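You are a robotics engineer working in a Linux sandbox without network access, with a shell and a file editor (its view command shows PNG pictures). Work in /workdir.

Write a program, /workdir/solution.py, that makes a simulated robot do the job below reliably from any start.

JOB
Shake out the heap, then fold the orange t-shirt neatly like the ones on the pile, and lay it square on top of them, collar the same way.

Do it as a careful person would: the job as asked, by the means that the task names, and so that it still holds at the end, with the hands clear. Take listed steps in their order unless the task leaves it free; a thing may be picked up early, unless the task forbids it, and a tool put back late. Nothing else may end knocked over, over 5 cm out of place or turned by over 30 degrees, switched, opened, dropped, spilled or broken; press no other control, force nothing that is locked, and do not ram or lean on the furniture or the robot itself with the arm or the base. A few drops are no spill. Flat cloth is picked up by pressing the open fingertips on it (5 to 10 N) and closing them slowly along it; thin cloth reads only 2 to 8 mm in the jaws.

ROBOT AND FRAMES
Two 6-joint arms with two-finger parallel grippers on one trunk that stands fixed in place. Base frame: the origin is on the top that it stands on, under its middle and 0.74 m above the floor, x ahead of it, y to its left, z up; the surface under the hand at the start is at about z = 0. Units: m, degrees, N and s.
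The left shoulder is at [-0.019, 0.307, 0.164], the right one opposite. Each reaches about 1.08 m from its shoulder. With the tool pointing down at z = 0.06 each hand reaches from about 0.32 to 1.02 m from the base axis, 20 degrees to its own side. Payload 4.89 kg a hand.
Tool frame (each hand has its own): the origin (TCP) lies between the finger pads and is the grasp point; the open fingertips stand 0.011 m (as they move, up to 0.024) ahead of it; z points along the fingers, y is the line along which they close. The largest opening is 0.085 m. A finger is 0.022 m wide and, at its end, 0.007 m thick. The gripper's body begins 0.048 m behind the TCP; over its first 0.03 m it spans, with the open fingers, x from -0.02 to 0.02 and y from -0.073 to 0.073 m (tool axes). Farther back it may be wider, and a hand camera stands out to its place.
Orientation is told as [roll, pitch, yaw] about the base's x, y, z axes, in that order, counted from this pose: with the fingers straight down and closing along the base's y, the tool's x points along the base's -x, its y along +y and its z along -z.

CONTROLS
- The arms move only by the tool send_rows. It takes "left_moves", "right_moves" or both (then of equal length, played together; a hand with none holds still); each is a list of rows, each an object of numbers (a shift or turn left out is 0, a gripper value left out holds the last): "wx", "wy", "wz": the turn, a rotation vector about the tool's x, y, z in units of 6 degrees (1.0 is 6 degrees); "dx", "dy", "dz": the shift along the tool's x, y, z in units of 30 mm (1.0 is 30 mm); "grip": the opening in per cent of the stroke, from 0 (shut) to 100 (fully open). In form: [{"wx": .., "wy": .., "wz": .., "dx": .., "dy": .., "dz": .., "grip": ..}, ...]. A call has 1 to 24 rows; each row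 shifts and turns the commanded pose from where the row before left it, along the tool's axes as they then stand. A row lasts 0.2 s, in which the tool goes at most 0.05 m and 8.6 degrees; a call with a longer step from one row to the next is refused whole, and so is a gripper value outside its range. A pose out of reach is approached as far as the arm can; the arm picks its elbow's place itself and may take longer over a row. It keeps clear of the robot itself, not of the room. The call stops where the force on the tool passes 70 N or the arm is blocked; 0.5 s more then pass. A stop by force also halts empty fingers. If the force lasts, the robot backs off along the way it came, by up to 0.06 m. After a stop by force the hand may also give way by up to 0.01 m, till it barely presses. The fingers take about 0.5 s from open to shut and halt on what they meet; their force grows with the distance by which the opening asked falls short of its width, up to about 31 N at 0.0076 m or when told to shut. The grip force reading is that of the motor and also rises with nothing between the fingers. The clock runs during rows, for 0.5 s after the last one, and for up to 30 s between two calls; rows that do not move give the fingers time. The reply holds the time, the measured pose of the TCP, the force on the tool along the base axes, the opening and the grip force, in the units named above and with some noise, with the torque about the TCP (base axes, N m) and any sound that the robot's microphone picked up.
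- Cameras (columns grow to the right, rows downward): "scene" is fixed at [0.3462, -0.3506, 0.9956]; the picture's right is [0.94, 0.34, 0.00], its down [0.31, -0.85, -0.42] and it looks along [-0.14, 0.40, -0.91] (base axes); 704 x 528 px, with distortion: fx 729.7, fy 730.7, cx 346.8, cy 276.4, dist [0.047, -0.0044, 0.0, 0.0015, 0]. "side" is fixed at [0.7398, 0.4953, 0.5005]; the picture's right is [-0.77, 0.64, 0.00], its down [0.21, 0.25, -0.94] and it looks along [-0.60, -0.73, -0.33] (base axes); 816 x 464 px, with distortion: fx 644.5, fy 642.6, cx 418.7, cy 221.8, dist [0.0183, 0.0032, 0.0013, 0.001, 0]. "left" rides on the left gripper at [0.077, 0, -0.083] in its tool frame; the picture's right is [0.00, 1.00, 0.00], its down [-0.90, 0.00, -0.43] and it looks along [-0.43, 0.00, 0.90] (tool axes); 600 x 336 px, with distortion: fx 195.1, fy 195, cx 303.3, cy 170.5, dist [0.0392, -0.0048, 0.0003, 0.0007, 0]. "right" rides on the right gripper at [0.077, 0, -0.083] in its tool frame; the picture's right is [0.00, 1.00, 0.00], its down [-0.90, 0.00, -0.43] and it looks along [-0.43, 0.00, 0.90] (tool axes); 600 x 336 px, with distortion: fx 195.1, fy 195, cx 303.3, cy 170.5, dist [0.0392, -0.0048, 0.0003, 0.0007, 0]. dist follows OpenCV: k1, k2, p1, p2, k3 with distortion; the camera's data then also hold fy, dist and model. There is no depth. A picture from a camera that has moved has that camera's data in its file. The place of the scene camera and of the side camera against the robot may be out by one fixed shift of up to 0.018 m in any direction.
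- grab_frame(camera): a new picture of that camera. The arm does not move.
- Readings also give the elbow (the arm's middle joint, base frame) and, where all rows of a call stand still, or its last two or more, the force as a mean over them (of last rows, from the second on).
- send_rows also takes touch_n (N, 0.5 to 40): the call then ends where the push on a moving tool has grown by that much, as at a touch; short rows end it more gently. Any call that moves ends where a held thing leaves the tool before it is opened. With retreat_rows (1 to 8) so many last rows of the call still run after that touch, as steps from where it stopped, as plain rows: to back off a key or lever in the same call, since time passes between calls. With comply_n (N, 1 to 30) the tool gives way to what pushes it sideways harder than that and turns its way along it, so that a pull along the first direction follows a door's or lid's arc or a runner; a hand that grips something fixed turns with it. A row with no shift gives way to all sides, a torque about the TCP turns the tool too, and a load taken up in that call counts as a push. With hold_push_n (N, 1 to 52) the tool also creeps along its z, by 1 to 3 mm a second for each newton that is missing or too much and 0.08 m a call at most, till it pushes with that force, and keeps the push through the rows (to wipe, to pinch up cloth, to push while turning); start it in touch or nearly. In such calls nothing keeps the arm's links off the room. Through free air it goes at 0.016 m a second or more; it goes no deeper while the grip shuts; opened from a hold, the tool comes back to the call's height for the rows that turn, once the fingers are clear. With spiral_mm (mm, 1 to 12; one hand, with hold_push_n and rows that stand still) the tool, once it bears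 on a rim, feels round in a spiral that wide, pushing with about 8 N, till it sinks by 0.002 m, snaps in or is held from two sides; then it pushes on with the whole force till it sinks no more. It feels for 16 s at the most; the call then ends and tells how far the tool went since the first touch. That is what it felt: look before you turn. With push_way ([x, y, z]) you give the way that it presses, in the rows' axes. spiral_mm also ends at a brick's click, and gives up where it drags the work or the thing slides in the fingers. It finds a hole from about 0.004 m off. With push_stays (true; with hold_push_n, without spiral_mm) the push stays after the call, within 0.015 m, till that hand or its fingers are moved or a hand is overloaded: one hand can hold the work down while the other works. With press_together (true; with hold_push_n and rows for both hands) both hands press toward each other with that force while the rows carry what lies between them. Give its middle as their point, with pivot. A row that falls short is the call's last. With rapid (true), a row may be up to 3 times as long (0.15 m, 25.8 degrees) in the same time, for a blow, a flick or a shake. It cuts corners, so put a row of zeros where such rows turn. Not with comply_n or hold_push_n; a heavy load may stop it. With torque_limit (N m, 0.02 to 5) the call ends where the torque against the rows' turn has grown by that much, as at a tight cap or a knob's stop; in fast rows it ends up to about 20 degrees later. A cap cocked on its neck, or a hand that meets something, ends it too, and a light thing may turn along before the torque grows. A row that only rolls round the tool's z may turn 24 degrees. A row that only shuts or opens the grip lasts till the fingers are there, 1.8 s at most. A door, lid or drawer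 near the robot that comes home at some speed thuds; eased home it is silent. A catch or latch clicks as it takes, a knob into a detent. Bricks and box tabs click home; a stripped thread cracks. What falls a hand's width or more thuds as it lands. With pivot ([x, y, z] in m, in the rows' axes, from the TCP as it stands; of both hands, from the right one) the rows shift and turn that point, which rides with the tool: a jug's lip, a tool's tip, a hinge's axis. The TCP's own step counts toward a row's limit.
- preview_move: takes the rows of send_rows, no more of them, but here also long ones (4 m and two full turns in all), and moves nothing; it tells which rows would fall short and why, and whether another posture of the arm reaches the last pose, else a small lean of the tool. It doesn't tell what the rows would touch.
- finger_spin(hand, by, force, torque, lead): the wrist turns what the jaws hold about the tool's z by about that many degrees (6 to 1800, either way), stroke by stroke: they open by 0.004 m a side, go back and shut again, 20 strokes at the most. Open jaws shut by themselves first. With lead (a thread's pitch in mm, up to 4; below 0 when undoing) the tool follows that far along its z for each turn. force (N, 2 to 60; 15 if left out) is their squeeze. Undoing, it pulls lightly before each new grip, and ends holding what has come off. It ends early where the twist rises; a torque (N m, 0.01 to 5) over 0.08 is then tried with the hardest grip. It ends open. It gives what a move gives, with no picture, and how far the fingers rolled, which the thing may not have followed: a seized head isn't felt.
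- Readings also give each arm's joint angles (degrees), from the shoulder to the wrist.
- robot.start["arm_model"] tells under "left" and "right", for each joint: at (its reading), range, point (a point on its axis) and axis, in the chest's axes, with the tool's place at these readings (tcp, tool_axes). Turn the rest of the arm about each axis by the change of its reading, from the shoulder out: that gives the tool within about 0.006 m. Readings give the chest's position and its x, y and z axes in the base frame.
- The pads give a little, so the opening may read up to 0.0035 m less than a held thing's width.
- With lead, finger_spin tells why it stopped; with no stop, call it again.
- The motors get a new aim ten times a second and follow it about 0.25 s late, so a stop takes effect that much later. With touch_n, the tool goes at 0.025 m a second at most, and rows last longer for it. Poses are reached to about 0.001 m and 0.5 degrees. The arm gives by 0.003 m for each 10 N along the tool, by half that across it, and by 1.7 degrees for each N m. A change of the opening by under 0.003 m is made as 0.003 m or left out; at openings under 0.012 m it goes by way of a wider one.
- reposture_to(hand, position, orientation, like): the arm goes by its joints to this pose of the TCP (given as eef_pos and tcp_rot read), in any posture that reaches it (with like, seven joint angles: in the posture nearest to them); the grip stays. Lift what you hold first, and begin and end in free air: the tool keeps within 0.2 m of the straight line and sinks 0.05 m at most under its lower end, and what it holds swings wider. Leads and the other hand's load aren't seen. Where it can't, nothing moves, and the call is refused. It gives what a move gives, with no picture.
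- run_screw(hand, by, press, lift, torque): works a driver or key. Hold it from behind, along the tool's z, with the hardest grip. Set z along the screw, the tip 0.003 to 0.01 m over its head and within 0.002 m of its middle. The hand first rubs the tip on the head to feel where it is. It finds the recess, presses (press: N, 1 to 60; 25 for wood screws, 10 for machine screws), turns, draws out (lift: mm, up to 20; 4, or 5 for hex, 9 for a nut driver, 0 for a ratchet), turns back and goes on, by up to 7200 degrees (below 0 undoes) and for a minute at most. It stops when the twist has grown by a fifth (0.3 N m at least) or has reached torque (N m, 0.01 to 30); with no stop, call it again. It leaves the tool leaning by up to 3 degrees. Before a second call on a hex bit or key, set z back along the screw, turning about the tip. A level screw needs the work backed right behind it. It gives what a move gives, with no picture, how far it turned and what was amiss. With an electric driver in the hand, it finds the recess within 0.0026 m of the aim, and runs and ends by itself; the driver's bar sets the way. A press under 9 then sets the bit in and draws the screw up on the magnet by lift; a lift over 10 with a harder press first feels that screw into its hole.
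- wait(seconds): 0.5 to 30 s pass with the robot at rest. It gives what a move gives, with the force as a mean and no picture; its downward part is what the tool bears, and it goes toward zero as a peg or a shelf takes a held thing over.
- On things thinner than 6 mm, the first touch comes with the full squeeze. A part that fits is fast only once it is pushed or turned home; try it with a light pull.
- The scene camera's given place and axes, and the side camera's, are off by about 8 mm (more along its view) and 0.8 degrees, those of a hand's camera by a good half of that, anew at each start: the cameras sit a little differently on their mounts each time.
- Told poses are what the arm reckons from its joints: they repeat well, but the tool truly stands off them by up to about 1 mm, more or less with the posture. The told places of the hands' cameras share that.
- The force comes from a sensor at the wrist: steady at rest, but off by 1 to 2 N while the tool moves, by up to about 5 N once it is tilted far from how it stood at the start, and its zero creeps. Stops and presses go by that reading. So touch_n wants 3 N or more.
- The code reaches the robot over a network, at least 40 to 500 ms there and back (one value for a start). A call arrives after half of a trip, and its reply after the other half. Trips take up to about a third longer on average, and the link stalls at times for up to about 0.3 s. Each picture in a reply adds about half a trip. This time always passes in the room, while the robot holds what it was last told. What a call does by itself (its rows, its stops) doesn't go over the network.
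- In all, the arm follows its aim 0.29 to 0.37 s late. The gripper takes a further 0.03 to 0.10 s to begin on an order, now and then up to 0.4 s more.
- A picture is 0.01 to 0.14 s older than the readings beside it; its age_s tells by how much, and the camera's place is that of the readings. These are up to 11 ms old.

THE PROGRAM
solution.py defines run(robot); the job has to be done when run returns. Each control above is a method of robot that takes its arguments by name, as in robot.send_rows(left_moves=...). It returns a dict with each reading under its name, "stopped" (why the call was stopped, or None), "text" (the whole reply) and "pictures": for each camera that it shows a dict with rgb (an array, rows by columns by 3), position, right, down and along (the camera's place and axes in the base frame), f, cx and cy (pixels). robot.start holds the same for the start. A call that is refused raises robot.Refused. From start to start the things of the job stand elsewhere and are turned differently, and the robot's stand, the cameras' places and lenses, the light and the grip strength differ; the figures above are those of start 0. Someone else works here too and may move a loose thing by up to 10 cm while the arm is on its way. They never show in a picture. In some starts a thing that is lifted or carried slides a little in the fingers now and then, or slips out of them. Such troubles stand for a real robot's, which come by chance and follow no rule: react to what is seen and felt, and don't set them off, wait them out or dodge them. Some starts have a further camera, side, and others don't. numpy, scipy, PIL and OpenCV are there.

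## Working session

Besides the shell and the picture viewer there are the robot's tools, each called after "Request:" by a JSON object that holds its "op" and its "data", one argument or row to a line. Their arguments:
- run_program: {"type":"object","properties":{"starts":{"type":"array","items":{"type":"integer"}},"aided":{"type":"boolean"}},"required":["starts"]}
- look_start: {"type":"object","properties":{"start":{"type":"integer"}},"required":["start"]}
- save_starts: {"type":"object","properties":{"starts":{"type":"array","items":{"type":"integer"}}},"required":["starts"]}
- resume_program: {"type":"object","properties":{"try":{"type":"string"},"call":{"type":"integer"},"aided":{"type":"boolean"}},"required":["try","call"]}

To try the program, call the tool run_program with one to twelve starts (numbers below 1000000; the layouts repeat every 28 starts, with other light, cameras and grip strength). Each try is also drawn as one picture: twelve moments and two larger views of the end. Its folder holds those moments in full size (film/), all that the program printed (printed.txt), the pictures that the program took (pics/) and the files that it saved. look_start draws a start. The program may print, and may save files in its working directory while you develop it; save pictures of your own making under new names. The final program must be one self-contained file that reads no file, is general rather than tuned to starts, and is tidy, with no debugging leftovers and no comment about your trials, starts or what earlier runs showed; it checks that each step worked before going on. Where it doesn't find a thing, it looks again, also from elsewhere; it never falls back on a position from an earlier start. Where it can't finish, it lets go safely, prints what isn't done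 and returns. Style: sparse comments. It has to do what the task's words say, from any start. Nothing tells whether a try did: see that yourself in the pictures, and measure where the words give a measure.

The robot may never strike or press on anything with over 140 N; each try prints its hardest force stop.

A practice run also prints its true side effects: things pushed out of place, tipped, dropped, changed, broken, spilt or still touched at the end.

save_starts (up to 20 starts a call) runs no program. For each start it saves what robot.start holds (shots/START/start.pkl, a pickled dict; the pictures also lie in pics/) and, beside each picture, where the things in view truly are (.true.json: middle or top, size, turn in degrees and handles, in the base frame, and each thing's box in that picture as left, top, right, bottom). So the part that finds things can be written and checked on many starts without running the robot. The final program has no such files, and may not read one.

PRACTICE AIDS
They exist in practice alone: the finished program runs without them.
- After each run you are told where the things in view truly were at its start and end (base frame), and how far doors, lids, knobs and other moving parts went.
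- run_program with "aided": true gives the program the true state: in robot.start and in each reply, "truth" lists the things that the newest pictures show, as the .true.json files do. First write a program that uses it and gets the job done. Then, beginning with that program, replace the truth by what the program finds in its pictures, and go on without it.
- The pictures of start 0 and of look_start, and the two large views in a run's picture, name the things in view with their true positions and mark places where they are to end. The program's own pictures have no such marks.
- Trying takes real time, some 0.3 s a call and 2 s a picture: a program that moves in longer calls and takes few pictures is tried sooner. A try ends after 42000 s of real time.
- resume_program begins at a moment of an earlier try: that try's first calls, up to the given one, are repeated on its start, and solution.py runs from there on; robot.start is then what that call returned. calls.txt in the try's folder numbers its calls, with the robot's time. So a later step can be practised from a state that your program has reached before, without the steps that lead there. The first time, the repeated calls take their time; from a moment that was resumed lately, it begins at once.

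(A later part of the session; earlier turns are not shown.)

```bash
cd /workdir && ls; cat dev/p_hand.py
```

```text
__pycache__
dev
dev_007
dev_008
dev_012
dev_014
dev_017
dev_022
pics
runs
shots
solution.py
start0
v


# ------------------------------------------------------------- cloth handling

def fingertips(width):
    """How far the fingertips stand ahead of the TCP at this opening."""
    return np.sqrt(0.0575 ** 2 - (width / 2 - 0.005) ** 2) - 0.0335


class Hands(Rig):
    def __init__(self, robot):
        super().__init__(robot)
        self.bias = {h: np.zeros(3) for h in HANDS}

    def fingers(self, hands, width, rows=3):
        self.grip.update({h: width / 0.00085 for h in hands})
        self.pause(rows, hands)

    def unbiased(self, hand, pic):
        return dict(pic, position=pic["position"] + self.pose[hand][1] @ self.bias[hand])

    def photo(self, hand):
        return self.unbiased(hand, self.look(hand))

    @staticmethod
    def view_pose(target, yaw, back, height=0.5):
        axes = spin(heading(yaw - 90), np.degrees(np.arctan2(back, height)) - 15) @ down(yaw)
        return at(target, height) - back * heading(yaw) - axes @ [0.077, 0, -0.083], axes

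    def view(self, hand, target, yaws=(), avoid=None):
        """Take a picture from above a place."""
        self.grip[hand] = 100.0
        things = np.vstack([MAST, swollen(self.body(OTHER[hand]), APART), capsules() if avoid is None else avoid])
        straight = bearing(at(target) - self.arm[hand].base)
        options = []
        for k, yaw in enumerate([*yaws, *straight + np.array([0, -30, 30, -60, 60, -90, 90])]):
            for back in (0.0, 0.08, 0.16, 0.24):
                pose = self.view_pose(target, yaw, back)
                cost = 0.3 * k + 20 * (k >= len(yaws)) + (back / 0.07) ** 2
                options.append((self.strain(hand, pose, things)[0] + cost, pose))
        self.travel({hand: min(options, key=lambda o: o[0])[1]}, avoid)
        return self.photo(hand)

    def park(self, hand):
        p = np.array([0.42, 0.5 * self.arm[hand].side, 0.38])
        if np.linalg.norm(self.pose[hand][0] - p) > 0.02:
            self.travel({hand: (p, down(bearing(p - self.arm[hand].base)))})

    def hover(self, hand, place, yaw, width):
        """Bring the fingertips down to a place; gives the pose that puts them on any other."""
        def pose(spot):
            return {hand: (spot + fingertips(width) * UP, down(yaw))}

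        self.grip[hand] = min(width / 0.00085, 100.0)
        self.travel(pose(place + 0.05 * UP))
        self.glide(pose(place))
        self.send()
        return pose

    def touch(self, hand, place, high, low):
        """The height at which the fingertips meet something."""
        pose = self.hover(hand, at(place, high), bearing(place - self.arm[hand].base), 0.085)
        self.glide(pose(at(place, low)), speed=0.03)
        self.play(touch_n=3.5)
        height = self.pose[hand][0][2] - fingertips(0.085)
        self.pause(2, (hand,))
        self.lift((hand,), 0.1)
        return height

    def dab(self, hand, places):
        """Dab the open fingertips on a row of places, one finger to each side of it."""
        line, out, rise = bearing(places[-1] - places[0]), bearing(places[0] - self.arm[hand].base), 0.045 * UP
        pose = self.hover(hand, places[0] + rise, out + wrapped(2 * (line - out)) / 2, 0.045)
        for place in places:
            self.glide(pose(place + rise))
            self.glide(pose(place), speed=0.12)
            self.pause(1, (hand,))
            self.glide(pose(place + rise))
        self.lift((hand,), 0.05)
        self.send()

    def carry(self, *legs, speed=0.24, square=True):
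        """Lead held cloth through places; the jaws turn into line with it, or else keep their angle to it."""
        hands = list(legs[0])
        places = [{h: self.tip(h) for h in hands}]
        for leg in legs:
            here = places[-1]
            count = 1 + int(max(np.linalg.norm(leg[h] - here[h]) for h in hands) / 0.13)
            places += [{h: here[h] + (leg[h] - here[h]) * k / count for h in hands} for k in range(1, count + 1)]
        paths = {}
        for h in hands:
            yaw, paths[h] = bearing(-self.upright[h][:, 0]), []
            for last, place in zip(places, places[1:]):
                out = bearing(place[h] - self.arm[h].base)
                line, before = (bearing(p[OTHER[h]] - p[h]) if len(hands) == 2 else out for p in (place, last))
                yaw = wrapped(yaw, out)
                yaw += np.clip(wrapped(line, out) - yaw, -30, 30) if square else wrapped(line - before)
                paths[h].append((place[h], down(yaw)))
        self.steer(paths, speed)

    def span(self):
        """The frame midway between both hands that has the left one on its left, and their distance."""
        left, right = self.tip("left"), self.tip("right")
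        return Frame((left + right) / 2, bearing(left - right) - 90), np.linalg.norm(left - right)

    def bring(self, frame, width, *stations, **options):
        """Carry with both hands level and that far apart, through stations (ahead, height) in a frame."""
        here, apart = self.span()
        height, turn = self.tip("left")[2], frame.angle - here.angle
        count = 1 + int(abs(wrapped(turn)) / 20)
        legs = []
        for t in np.arange(1, count) / count:
            between = Frame(here.origin + t * (frame(stations[0][0]) - here.origin), here.angle + t * wrapped(turn))
            half = (apart + t * (width - apart)) / 2
            legs.append({h: between(0, half * self.arm[h].side, height + t * (stations[0][1] - height)) for h in HANDS})
        legs += [{h: frame(a, width / 2 * self.arm[h].side, z) for h in HANDS} for a, z in stations]
        self.carry(*legs, **options)

    def lift(self, hands, by, speed=0.24):
        self.glide({h: (self.pose[h][0] + by * UP, self.pose[h][1]) for h in hands}, speed=speed)

    def shake(self, hands, times=2, depth=0.13):
        for by in (-depth, depth) * times:
            self.lift(hands, by, 0.72)
            self.pause(1, hands)

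    def stretch(self):
        """Move both hands apart till the cloth between them is taut; gives their distance."""
        frame, width = self.span()
        slack = None
        while True:
            self.pause(3)
            self.send()
            pull = (self.force("right") - self.force("left")) @ frame.left / 2
            slack = min(pull, 1.1) if slack is None else slack
            if pull > slack + 1.7 or width > 0.76:
                return width
            step = 0.04 if pull < slack + 0.9 else 0.025
            width += step
            self.glide({h: (p + step / 2 * self.arm[h].side * frame.left, axes) for h, (p, axes) in self.pose.items()})

    def grasps(self, spots, height, play):
        """Poses to pinch at the spots {hand: (place, closing direction)}, the best first."""
        options = {h: [] for h in spots}
        for h, (place, jaw) in spots.items():
            for flip, yaw, tilt in itertools.product((90, -90), (0, -play / 2, play / 2, -play, play), (0, -12, 12, -24, 24, -36, 36)):
                upright = down(bearing(jaw) + flip + yaw)
                axes = spin(upright[:, 1], tilt) @ upright
                pose = place + height * -axes[:, 2], axes
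                cost, q = self.strain(h, pose, MAST)
                if q is not None:
                    if len(spots) == 2:
                        cost += 3 * (upright[:, 0] @ (spots[OTHER[h]][0] - place) > 0)
                    options[h].append((cost + (2 * yaw / play) ** 2 + (tilt / 18) ** 2 + (q[5] / 150) ** 2, pose, upright))
            options[h] = sorted(options[h], key=lambda o: o[0])[:25]
        for choice in sorted(itertools.product(*options.values()), key=lambda c: sum(o[0] for o in c)):
            poses = {h: o[1] for h, o in zip(spots, choice)}
            if self.joints(poses) and self.joints({h: (p + 0.07 * UP, axes) for h, (p, axes) in poses.items()}):
                yield poses, {h: o[2] for h, o in zip(spots, choice)}

    def pinch(self, spots, width=0.055, play=30, then=None, feel=False, thick=None):
        """Press the open fingertips on the cloth and close them, in a way that lets `then` follow."""
        hands = tuple(spots)
        self.grip.update({h: width / 0.00085 for h in hands})
        tried = []
        for poses, upright in self.grasps(spots, fingertips(width) + 0.005, play):
            def rehearsal():
                self.grip.update({h: 0.0 for h in hands})
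                self.pose, self.q, self.upright = {**self.pose, **poses}, self.joints(poses), {**self.upright, **upright}
                then()

            if sum(all(turn_between(upright[h], old[h]) < 90 for h in hands) for old in tried) < 2:
                tried.append(upright)
                if then is None or self.possible(rehearsal):
                    with contextlib.suppress(Failed):
                        self.travel({h: (p + 0.06 * UP, axes) for h, (p, axes) in poses.items()})
                        break
        else:
            raise OutOfReach("the cloth lies out of reach")
        self.upright = {**self.upright, **upright}
        if feel:
            self.send()
            self.glide(poses, speed=0.1)
            self.play(touch_n=4)
        else:
            self.glide(poses, speed=0.2)
            self.send()
        self.pause(2, hands)
        for _ in range(3):
            start = {h: min(self.opening(h), width) for h in hands}
            for share in (0.8, 0.6, 0.4, 0.2, 0):
                self.grip.update({h: start[h] / 0.00085 * share for h in hands})
                self.pause(1, hands)
            if not self.play(hold_push_n=7):
                break
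        if not all(self.holds(h) for h in hands) or thick and self.opening(thick) < 0.005:
            self.release(hands, width)
            raise Missed("the fingers did not catch the cloth")

    def release(self, hands, width=0.05, rise=0.1):
        if self.queue:
            self.send()
        self.fingers(hands, width)
        self.send()
        self.carry({h: self.tip(h) + rise * UP for h in hands}, square=False)

    def free(self, hand):
        """Let go with this hand, and bring it up if it is low."""
        if self.grip[hand] == 0:
            self.fingers((hand,), 0.06)
            self.send()
        if self.tip(hand)[2] < 0.1:
            self.lift((hand,), 0.13 - self.tip(hand)[2])
```

```bash
cd /workdir && cat dev/p_rig.py; diff dev_022/p_job.py dev/p_job.py
```

```text
# -------------------------------------------------------------------- motion

NIP = 0.02      # from the TCP to where pinched cloth leaves the fingers
APART = 0.018   # extra room between the two arms


def too_long(row):
    """Whether a row goes farther than a plain call allows."""
    shift, turn = (np.linalg.norm([row.get(kind + axis, 0) for axis in "xyz"]) for kind in "dw")
    return 0.03 * shift > 0.0498 or 6 * turn > 8.55


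class Rig:
    """Both arms: checked paths are queued as poses and sent as rows."""

    def __init__(self, robot):
        self.robot = robot
        chest = np.array(robot.start["chest position"])
        self.arm = {h: Arm(robot.start["arm_model"][h], chest) for h in HANDS}
        self.queue, self.upright = [], {}
        self.rim = (heading(0), np.inf)
        self.random = np.random.default_rng(0)
        self._read(robot.start)
        self.grip = {h: 100.0 * min(self.opening(h) / 0.085, 1) for h in HANDS}

    def _read(self, reply):
        self.reply = reply
        self.pose = {h: (np.array(reply[h + "_eef_pos"], float),
                         Rotation.from_euler("xyz", reply[h + "_tcp_rot"], degrees=True).as_matrix() @ TOOL_DOWN)
                     for h in HANDS}
        self.sent = dict(self.pose)
        self.q = {h: np.delete(np.array(reply[h + "_joint angles"], float), 2) for h in HANDS}

    def clock(self):
        return self.reply["time_s"]

    def opening(self, hand):
        return self.reply[hand + "_opening"]

    def force(self, hand):
        return np.array(self.reply[hand + "_wrist_force"], float)

    def tip(self, hand):
        return self.pose[hand][0] + NIP * self.pose[hand][1][:, 2]

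    def holds(self, hand):
        return self.grip[hand] == 0 and self.opening(hand) > 0.0008

    def body(self, hand, q=None):
        return self.arm[hand].body(self.q[hand] if q is None else q, self.grip[hand] * 0.00085)

    def room(self, q, moving=HANDS, extra=None):
        things = MAST if extra is None else np.vstack([MAST, extra])
        width = {h: self.grip[h] * 0.00085 for h in HANDS}
        between = gaps(*(self.body(h, q[h]) for h in HANDS)).min() - APART
        return min(between, *(self.arm[h].room(q[h], width[h], things, self.rim) for h in moving))

    def joints(self, poses, least=0.005):
        """Joint angles of both arms for these poses, or None where out of reach or too tight."""
        q = dict(self.q)
        for h, pose in poses.items():
            q[h] = self.arm[h].solve(*pose)
            if q[h] is None:
                return None
        return q if self.room(q, tuple(poses)) > least else None

    def _push(self, steps):
        for poses, q in steps:
            self.pose, self.q = {**self.pose, **poses}, q
            self.queue.append({h: (*pose, self.grip[h]) for h, pose in poses.items()})

    def _rows(self, hand, steps):
        p, axes = self.sent[hand]
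        for step in steps:
            if hand not in step:
                yield {"dx": 0.0}
                continue
            shift = axes.T @ (step[hand][0] - p) / 0.03
            turn = Rotation.from_matrix(axes.T @ step[hand][1]).as_rotvec(degrees=True) / 6
            p, axes, grip = step[hand]
            yield dict(zip(("dx", "dy", "dz", "wx", "wy", "wz", "grip"), map(float, (*shift, *turn, grip))))

    def play(self, **options):
        """Send what is queued; tells why it stopped early, if it did."""
        runs = [list(run) for moving, run in itertools.groupby(self.queue, bool) if moving]
        self.queue, chunks = [], []
        for run in runs:
            calls = -(-len(run) // 24)
            chunks += [run[k * len(run) // calls:(k + 1) * len(run) // calls] for k in range(calls)]
        for steps in chunks:
            moves = {h + "_moves": list(self._rows(h, steps)) for h in HANDS if any(h in step for step in steps)}
            if any(too_long(row) for rows in moves.values() for row in rows):
                moves["rapid"] = True
            try:
                self._read(self.robot.send_rows(**moves, **options))
            except self.robot.Refused as refusal:
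                raise Failed(str(refusal))
            if self.reply["stopped"]:
                return self.reply["stopped"]
        return None

    def send(self):
        stopped = self.play()
        if any(self.grip[h] == 0 and not self.holds(h) for h in HANDS):
            raise Failed("the cloth slipped out")
        if stopped:
            raise Failed(stopped)

    def forget(self):
        """Drop what is planned and start afresh from where the arms are."""
        self.queue = []
        self._read(self.robot.wait(seconds=0.5))
        self.grip = {h: 0.0 if 0.0008 < self.opening(h) < 0.02 else np.clip(self.opening(h) / 0.00085, 40, 100) for h in HANDS}
        self.upright = {h: down(bearing(axes[:, 1]) - 90) for h, (_, axes) in self.pose.items()}

    def possible(self, action):
        """Plan an action without moving, to see whether the arms can do it."""
        saved = dict(self.pose), dict(self.q), dict(self.grip), dict(self.upright), list(self.queue)
        try:
            action()
            return True
        except Failed:
            return False
        finally:
            self.pose, self.q, self.grip, self.upright, self.queue = saved

    @staticmethod
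    def _spaced(samples, speed):
        """Pick evenly spaced samples (poses, joints), one for each row."""
        step, turn = 0.2 * speed, 20 if speed > 0.245 else 8.2
        cost = [max(max(np.linalg.norm(b[0][h][0] - a[0][h][0]) / step, turn_between(a[0][h][1], b[0][h][1]) / turn,
                        np.abs(b[1][h] - a[1][h]).max() / (turn + 8)) for h in b[0])
                for a, b in zip(samples, samples[1:])]
        total = np.concatenate([[0], np.cumsum(np.maximum(cost, 1e-6))])
        count = max(int(np.ceil(total[-1] - 1e-6)), 1)
        picked = []
        for place in np.interp(np.linspace(0, total[-1], count + 1)[1:], total, np.arange(len(total))):
            k = min(int(place), len(samples) - 2)
            a, b, t = samples[k], samples[k + 1], place - k
            picked.append(({h: blend(a[0][h], b[0][h], t) for h in b[0]}, {h: a[1][h] + t * (b[1][h] - a[1][h]) for h in HANDS}))
        return picked

    def trace(self, waypoints, start=None, least=0.005):
        """Samples along straight lines through the waypoints ({hand: pose}), or None."""
        here = start or {h: self.pose[h] for h in waypoints[0]}
        samples = [(here, self.q if start is None else self.joints(start, least))]
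        if samples[0][1] is None:
            return None
        least = min(least, self.room(samples[0][1], tuple(here)) - 0.002)
        for goal in waypoints:
            count = 1 + int(max(np.linalg.norm(goal[h][0] - here[h][0]) / 0.03 + turn_between(goal[h][1], here[h][1]) / 8 for h in goal))
            for k in range(1, count + 1):
                poses = {h: blend(here[h], goal[h], k / count) for h in goal}
                q = self.joints(poses, least)
                if q is None or max(np.abs(q[h] - samples[-1][1][h]).max() for h in HANDS) > 45:
                    return None
                samples.append((poses, q))
            here = goal
        return samples

    def glide(self, *waypoints, speed=0.24):
        samples = self.trace(waypoints)
        if samples is None:
            raise Failed("no clear path")
        self._push(self._spaced(samples, speed))

    def travel(self, goals, avoid=None, speed=0.5):
        """Move in joint space round all obstacles to the given poses."""
        end = self.joints(goals)
        if end is None:
            raise OutOfReach("a pose is out of reach")
        moving = tuple(goals)

        def room(q):
            return min(self.room(q, moving, avoid), *(self.arm[h].pose(q[h])[0][2] - 0.04 for h in moving))

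        least = min(0.03, room(self.q) - 0.004, room(end) - 0.004)

        def leg(a, b):
            count = 2 + int(max(np.abs(b[h] - a[h]).max() for h in moving) / 3)
            path = [{h: a[h] + (b[h] - a[h]) * k / count for h in HANDS} for k in range(1, count + 1)]
            return path if all(room(q) > least for q in path[count // 2::-1] + path[count // 2:]) else None

        path = leg(self.q, end)
        for attempt in range(600):
            if path:
                break
            via = [dict(self.q), dict(self.q)]
            for h in moving:
                detour = self.random.normal(size=6) * (8 + attempt / 12) * np.array([1, 1, 1, 1, 0.5, 0.5])
                for q, t in zip(via, np.sort(self.random.uniform(0, 1, 2))):
                    q[h] = np.clip(self.q[h] + t * (end[h] - self.q[h]) + detour, self.arm[h].low + 5, self.arm[h].high - 5)
                    q[h][2], q[h][4] = max(q[h][2], 22), np.clip(q[h][4], 20, 160)
            if all(room(q) > least for q in via):
                first = leg(self.q, via[0])
                last = first and leg(via[1], end)
                middle = last and leg(*via)
                path = middle and first + middle + last
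        if not path:
            raise Failed("no way round")
        samples = [({h: self.arm[h].pose(q[h]) for h in moving}, q) for q in [self.q] + path]
        samples[0], samples[-1] = ({h: self.pose[h] for h in moving}, self.q), (goals, end)
        self._push(self._spaced(samples, speed))

    def pause(self, rows, hands=HANDS):
        self._push([({h: self.pose[h] for h in hands}, self.q)] * rows)

    def settle(self):
        """End the call here, which leaves the cloth a moment to come to rest."""
        self.queue.append(None)

    def look(self, camera):
        """A picture, with the parts of the robot that may stand in it."""
        self.send()
        bodies = [self.body(h)[:7 if h == camera else None] for h in HANDS]
        return dict(self.robot.grab_frame(camera=camera)["pictures"][camera], bodies=np.vstack(bodies))

    def strain(self, hand, pose, things):
        """How awkward a pose is, with its joint angles; infinite where it cannot be taken."""
        arm = self.arm[hand]
        q = arm.solve(*pose, margin=6)
        if q is None:
            return np.inf, None
        room = arm.room(q, self.grip[hand] * 0.00085, things, self.rim)
        if room < 0.008:
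            return np.inf, None
        short = np.array([(0.035 - room) / 0.012, (36 - q[2]) / 8, (abs(q[4] - 90) - 50) / 10, (abs(q[5]) - 145) / 12])
        return (np.maximum(short, 0) ** 2).sum(), q

    def _tilts(self, hand, path, others):
        """The cheapest way to lean the tool along a path of upright poses."""
        arm = self.arm[hand]
        layer = [(0.0, self.pose[hand], self.q[hand], None)]
        for (p, axes), other in zip(path, others):
            out = unit(at(p - arm.base))
            things = MAST if other is None else np.vstack([MAST, other])
            before = np.array([node[2] for node in layer])
            spent = np.array([node[0] for node in layer])
            fresh = []
            for sideways in (0, -25, 25):
                for tilt in range(-36, 121, 12):
                    leaning = spin(np.cross(out, UP), tilt) @ spin(out, sideways) @ axes
                    pose = p - NIP * leaning[:, 2], leaning
                    cost, q = self.strain(hand, pose, things)
                    if q is not None:
                        total = spent + (((before - q) / 35) ** 2).sum(1)
                        cost += ((tilt / 50) ** 2 + (sideways / 35) ** 2) * (4 if p[2] < 0.12 else 1)
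                        fresh.append((total.min() + cost, pose, q, layer[total.argmin()]))
            if not fresh:
                return None
            layer = fresh
        node, nodes = min(layer, key=lambda n: n[0]), []
        while node[3] is not None:
            nodes.insert(0, node)
            node = node[3]
        return nodes

    def steer(self, paths, speed=0.24):
        """Lead the fingertips along paths of upright poses, leaning each tool as far as reach and room ask."""
        count = len(next(iter(paths.values())))
        for order in (list(paths), list(paths)[::-1]):
            plan = {}
            for h in order:
                o = OTHER[h]
                if o in plan:
                    others = [swollen(self.body(o, node[2]), APART) for node in plan[o]]
                else:
                    others = [None if o in paths else swollen(self.body(o), APART)] * count
                plan[h] = self._tilts(h, paths[h], others)
                if plan[h] is None:
                    break
            else:
                waypoints = [{h: plan[h][k][1] for h in paths} for k in range(count)]
                if self.trace(waypoints):
                    self.upright = {**self.upright, **{h: paths[h][-1][1] for h in paths}}
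                    return self.glide(*waypoints, speed=speed)
        raise Failed("no clear path")
82a83
>         self.front = Frame(self.middle, 0)
159,161c160,162
<     def take_heap(self, hand, way=None):
<         """Pinch the part of the shirt that sticks out most, or else the one that lies farthest that way."""
<         patch = self.find_heap(hand)
---
>     def take_heap(self):
>         """Pinch the part of the shirt that sticks out most."""
>         patch = self.find_heap(self.keeper)
163,168c164,166
<         if way is None:
<             thickest = CELL * ndimage.distance_transform_edt(patch).max()
<             merit = CELL * ndimage.distance_transform_edt(~morph(patch, cv2.MORPH_OPEN, min(0.065, 0.8 * thickest)))
<         else:
<             merit = GRID @ way[:2]
<         self.pinch_tip(hand, patch, merit, 0.014, 0.07)
---
>         thickest = CELL * ndimage.distance_transform_edt(patch).max()
>         merit = CELL * ndimage.distance_transform_edt(~morph(patch, cv2.MORPH_OPEN, min(0.065, 0.8 * thickest)))
>         self.pinch_tip(self.keeper, patch, merit, 0.014, 0.07)
178c176
<     def get_hold(self, sleeve):
---
>     def get_hold(self):
189c187
<                 again(self.take_heap, *sleeve or (self.keeper,))
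---
>                 again(self.take_heap)
222c220
<         cloth &= Frame(self.middle, 0).box(-0.25, 0.12, -0.36, 0.36)
---
>         cloth &= self.front.box(-0.25, 0.12, -0.36, 0.36)
225,228c223,251
<     def spread(self):
<         """Shake the shirt by its sleeves and lay it down so that its hem lies straight."""
<         rig, ahead, other = self.rig, Frame(self.middle, 0), OTHER[self.keeper]
<         side = rig.arm[other].side
---
>     def lay_out(self, width):
>         """Shake the shirt between both hands, draw its lower end over the table, and look at that."""
>         self.rig.shake(HANDS)
>         self.rig.bring(self.front, width, (-0.1, 0.535), (0.1, 0.345), (0.22, 0.305))
>         return self.lower_end(*(self.rig.photo(h) for h in HANDS))
> 
>     def regrasp(self, merit):
>         """While the keeper holds on, the other hand lets go and takes a tip of the lower end."""
>         rig, hand = self.rig, OTHER[self.keeper]
>         rig.release((hand,), 0.06)
>         again(lambda: self.pinch_tip(hand, self.lower_end(rig.view(hand, self.front(-0.05)))[0], merit, 0.02, 0.055))
> 
>     def take_lowest(self):
>         """Held diagonally, the shirt hangs short, with a sleeve lowest."""
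>         rig, front, other = self.rig, self.front, OTHER[self.keeper]
>         side, (a, b) = rig.arm[other].side, front.local(GRID)
>         rig.bring(front, rig.span()[1], (0.08, 0.55), (-0.09, 0.47), (0.05, 0.28))
>         rig.carry({other: front(0.14, 0.2 * side, 0.09), self.keeper: front(0.2, -0.3 * side, 0.23)})
>         self.regrasp(0.25 * side * b - a - np.maximum(side * b - 0.1, 0))
> 
>     def take_next(self):
>         """Keep the newer hold, and take the corner that hangs below it."""
>         rig, front, other = self.rig, self.front, self.keeper
>         side, (a, b), apart = rig.arm[other].side, front.local(GRID), min(rig.span()[1] - 0.03, 0.52)
>         self.keeper = OTHER[other]
> 
>         def pair(ahead, aside, height, lead, rise):
>             place = front(ahead, aside * side, height)
>             return {self.keeper: place, other: place + apart * unit([lead, side, rise])}
230,261c253,257
<         def lay_out():
<             rig.lift(HANDS, 0.1)
<             rig.bring(ahead, min(rig.span()[1], 0.62), (0.05, 0.6), speed=0.35)
<             width = rig.stretch()
<             rig.shake(HANDS)
<             rig.bring(ahead, width, (-0.1, 0.535), (0.1, 0.345), (0.22, 0.305))
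<             cloth, bare = self.lower_end(*(rig.photo(h) for h in HANDS))
<             hem = width > 0.56 and find_hem(cloth, bare)
<             return not hem and width > 0.63 and cloth.sum() * CELL ** 2 < 0.04, hem
< 
<         def pinch_corner():
<             cloth, _ = self.lower_end(rig.view(other, ahead(-0.05)))
<             a, b = ahead.local(GRID)
<             self.pinch_tip(other, cloth, 0.25 * side * b - a - np.maximum(side * b - 0.1, 0), 0.02, 0.055)
< 
<         # Held diagonally, the shirt hangs short, with the free sleeve lowest.
<         diagonal, hem = lay_out()
<         if diagonal:
<             rig.bring(ahead, rig.span()[1], (0.08, 0.55), (-0.09, 0.47), (0.05, 0.28))
<             rig.carry({other: ahead(0.14, 0.2 * side, 0.09), self.keeper: ahead(0.2, -0.3 * side, 0.23)})
<             rig.release((other,), 0.06)
<             again(pinch_corner)
<             _, hem = lay_out()
<         if not hem:
<             rig.bring(ahead, min(rig.span()[1], 0.4), (0.08, 0.42))
<             rig.send()
<             # The newer hold is the surer corner, and a twisted sleeve unwinds once it hangs free.
<             self.keeper = other
<             raise Failed("the shirt did not open out")
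<         rig.bring(ahead, 0.3, (0.16, 0.18))
<         rig.bring(ahead, 0.26, (0.14, 0.08))
<         rig.release(HANDS, 0.06)
---
>         rig.bring(front, apart, (0.06, 0.68), speed=0.3)
>         rig.carry(pair(-0.1, 0.08, 0.68, 0.25, 0.12))
>         rig.settle()
>         rig.carry(pair(0.1, -0.14, 0.39, 0.2, 0.1), pair(0.2, -0.28, 0.24, -0.1, -0.28))
>         self.regrasp(-0.4 * side * b - a)
270,272c266,287
<         left, right = self.study(OTHER[self.near], self.middle - [0.05, 0, 0], self.read_hem)
<         hem = Frame(right, bearing(left - right) - 90)
<         self.rig.pinch({"left": (left + 0.016 * hem.ahead - 0.022 * hem.left, hem.ahead), "right": (hem(0.016, 0.022), hem.ahead)})
---
>         def pinch_corners():
>             left, right = self.study(OTHER[self.near], self.front(-0.05), self.read_hem)
>             hem = Frame(right, bearing(left - right) - 90)
>             self.rig.pinch({"left": (left + 0.016 * hem.ahead - 0.022 * hem.left, hem.ahead), "right": (hem(0.016, 0.022), hem.ahead)})
> 
>         self.rig.bring(self.front, 0.3, (0.16, 0.18))
>         self.rig.bring(self.front, 0.26, (0.14, 0.08))
>         self.rig.release(HANDS, 0.06)
>         again(pinch_corners)
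>         self.rig.lift(HANDS, 0.1)
> 
>     def change_hands(self):
>         """Turn the shirt round: lay both held corners down in a row, and take each with the other hand."""
>         rig, row = self.rig, Frame(self.front(0.07), 90 * self.side)
>         rig.bring(Frame(self.front(0.02), 70 * self.side), 0.28, (0.1, 0.7), speed=0.3)
>         rig.bring(Frame(self.front(-0.03), 80 * self.side), 0.26, (0.19, 0.24))
>         rig.bring(row, 0.24, (0.04, 0.05), (-0.012, 0.015))
>         corners = {OTHER[h]: (at(rig.tip(h)) + 0.012 * row.ahead, row.ahead) for h in HANDS}
>         rig.release(HANDS, 0.04)
>         for hand in HANDS:
>             rig.park(hand)
>         rig.pinch(corners)
274,276c289,290
<     def lay_flat(self):
<         """Shake the shirt by its hem and draw it out flat; gives the lane in which it ends up."""
<         rig = self.rig
---
>     def lane(self):
>         """The strip beside the pile in which the shirt is laid flat: a frame on the table's edge, and where it begins."""
278,280c292,297
<         lane = Frame(self.table(self.edge, -np.clip(beside - 0.265, 0.17, 0.235)), self.table.angle)
<         width, back = min(rig.span()[1], 0.43) - 0.005, max(-0.395, 0.05 - self.edge)
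<         rig.lift(HANDS, 0.1)
---
>         return Frame(self.table(self.edge, -np.clip(beside - 0.265, 0.17, 0.235)), self.table.angle), max(-0.395, 0.05 - self.edge)
> 
>     def lay_chest(self):
>         """Shake the shirt by its hem and lay its far half down; tells whether that fills the lane, and shows the print."""
>         rig, (lane, back) = self.rig, self.lane()
>         width = min(rig.span()[1], 0.43) - 0.005
284c301,332
<         rig.bring(lane, width, (back, 0.69), (back, 0.66), (-0.08, 0.39), (0.15, 0.19))
---
>         rig.bring(lane, width, (back, 0.69), (back, 0.66), (-0.08, 0.39), (0, 0.32))
>         charts = [self.chart(rig.photo(h)) for h in HANDS]
>         chest, angles = lane.box(back + 0.08, back + 0.24, -0.08, 0.08), lane.angle + np.arange(-10, 11, 2)
>         filled = merged(charts)[0][lane.box(back + 0.1, back + 0.24, -0.16, 0.16)].mean() > 0.8
>         return filled, any(find_print(chart, chest, angles)[0] > INK for chart in charts)
> 
>     def open_out(self):
>         """Go from corner to corner till the shirt is held by its hem, print up."""
>         rig, turn = self.rig, False
>         for _ in range(9):
>             rig.lift(HANDS, 0.1)
>             rig.bring(self.front, min(rig.span()[1], 0.62), (0.05, 0.6), speed=0.35)
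>             width = rig.stretch()
>             by_hem, diagonal = 0.36 < width < 0.51, False
>             if width > 0.54:
>                 cloth, bare = self.lay_out(width)
>                 by_hem, diagonal = bool(find_hem(cloth, bare)), width > 0.63 and cloth.sum() * CELL ** 2 < 0.04
>                 if by_hem:
>                     self.take_hem()
>             if by_hem:
>                 by_hem, print_up = self.lay_chest()
>                 if print_up:
>                     return
>             turn = by_hem and not turn
>             (self.change_hands if turn else self.take_lowest if diagonal else self.take_next)()
>         self.keeper = OTHER[self.keeper]
>         raise Failed("the shirt did not open out")
> 
>     def lay_flat(self):
>         """Draw the shirt out flat, and leave it with its hem over the table's edge."""
>         rig, (lane, back), width = self.rig, self.lane(), self.rig.span()[1]
>         rig.bring(lane, width, (0.15, 0.19))
296d343
<         return lane
305c352
<             raise NotSeen("the shirt does not lie with its print up", (OTHER[self.near], unit(-self.table.left - 0.4 * self.table.ahead)))
---
>             raise NotSeen("the shirt does not lie straight with its print up")
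325c372
<     def halve(self, lane, bench):
---
>     def halve(self, bench):
327c374,375
<         rig, crease = self.rig, self.study(self.near, lane(-0.22), lambda pic: self.read_flat(pic, lane))
---
>         rig, (lane, _) = self.rig, self.lane()
>         crease = self.study(self.near, lane(-0.22), lambda pic: self.read_flat(pic, lane))
351c399
<             raise NotSeen("the half fold did not come out flat and square", ("right", bench.left))
---
>             raise NotSeen("the half fold did not come out flat and square")
417,418c465,466
<     def attempt(self, sleeve):
<         self.get_hold(sleeve)
---
>     def attempt(self):
>         self.get_hold()
421,423c469,470
<         self.spread()
<         again(self.take_hem)
<         lane, bench = self.lay_flat(), self.bench()
---
>         self.open_out()
>         self.lay_flat()
425c472,473
<         again(self.halve, lane, bench)
---
>         bench = self.bench()
>         again(self.halve, bench)
451d498
<         sleeve = None
455c502
<                 return self.attempt(sleeve)
---
>                 return self.attempt()
460d506
<                 sleeve = trouble.sleeve
```

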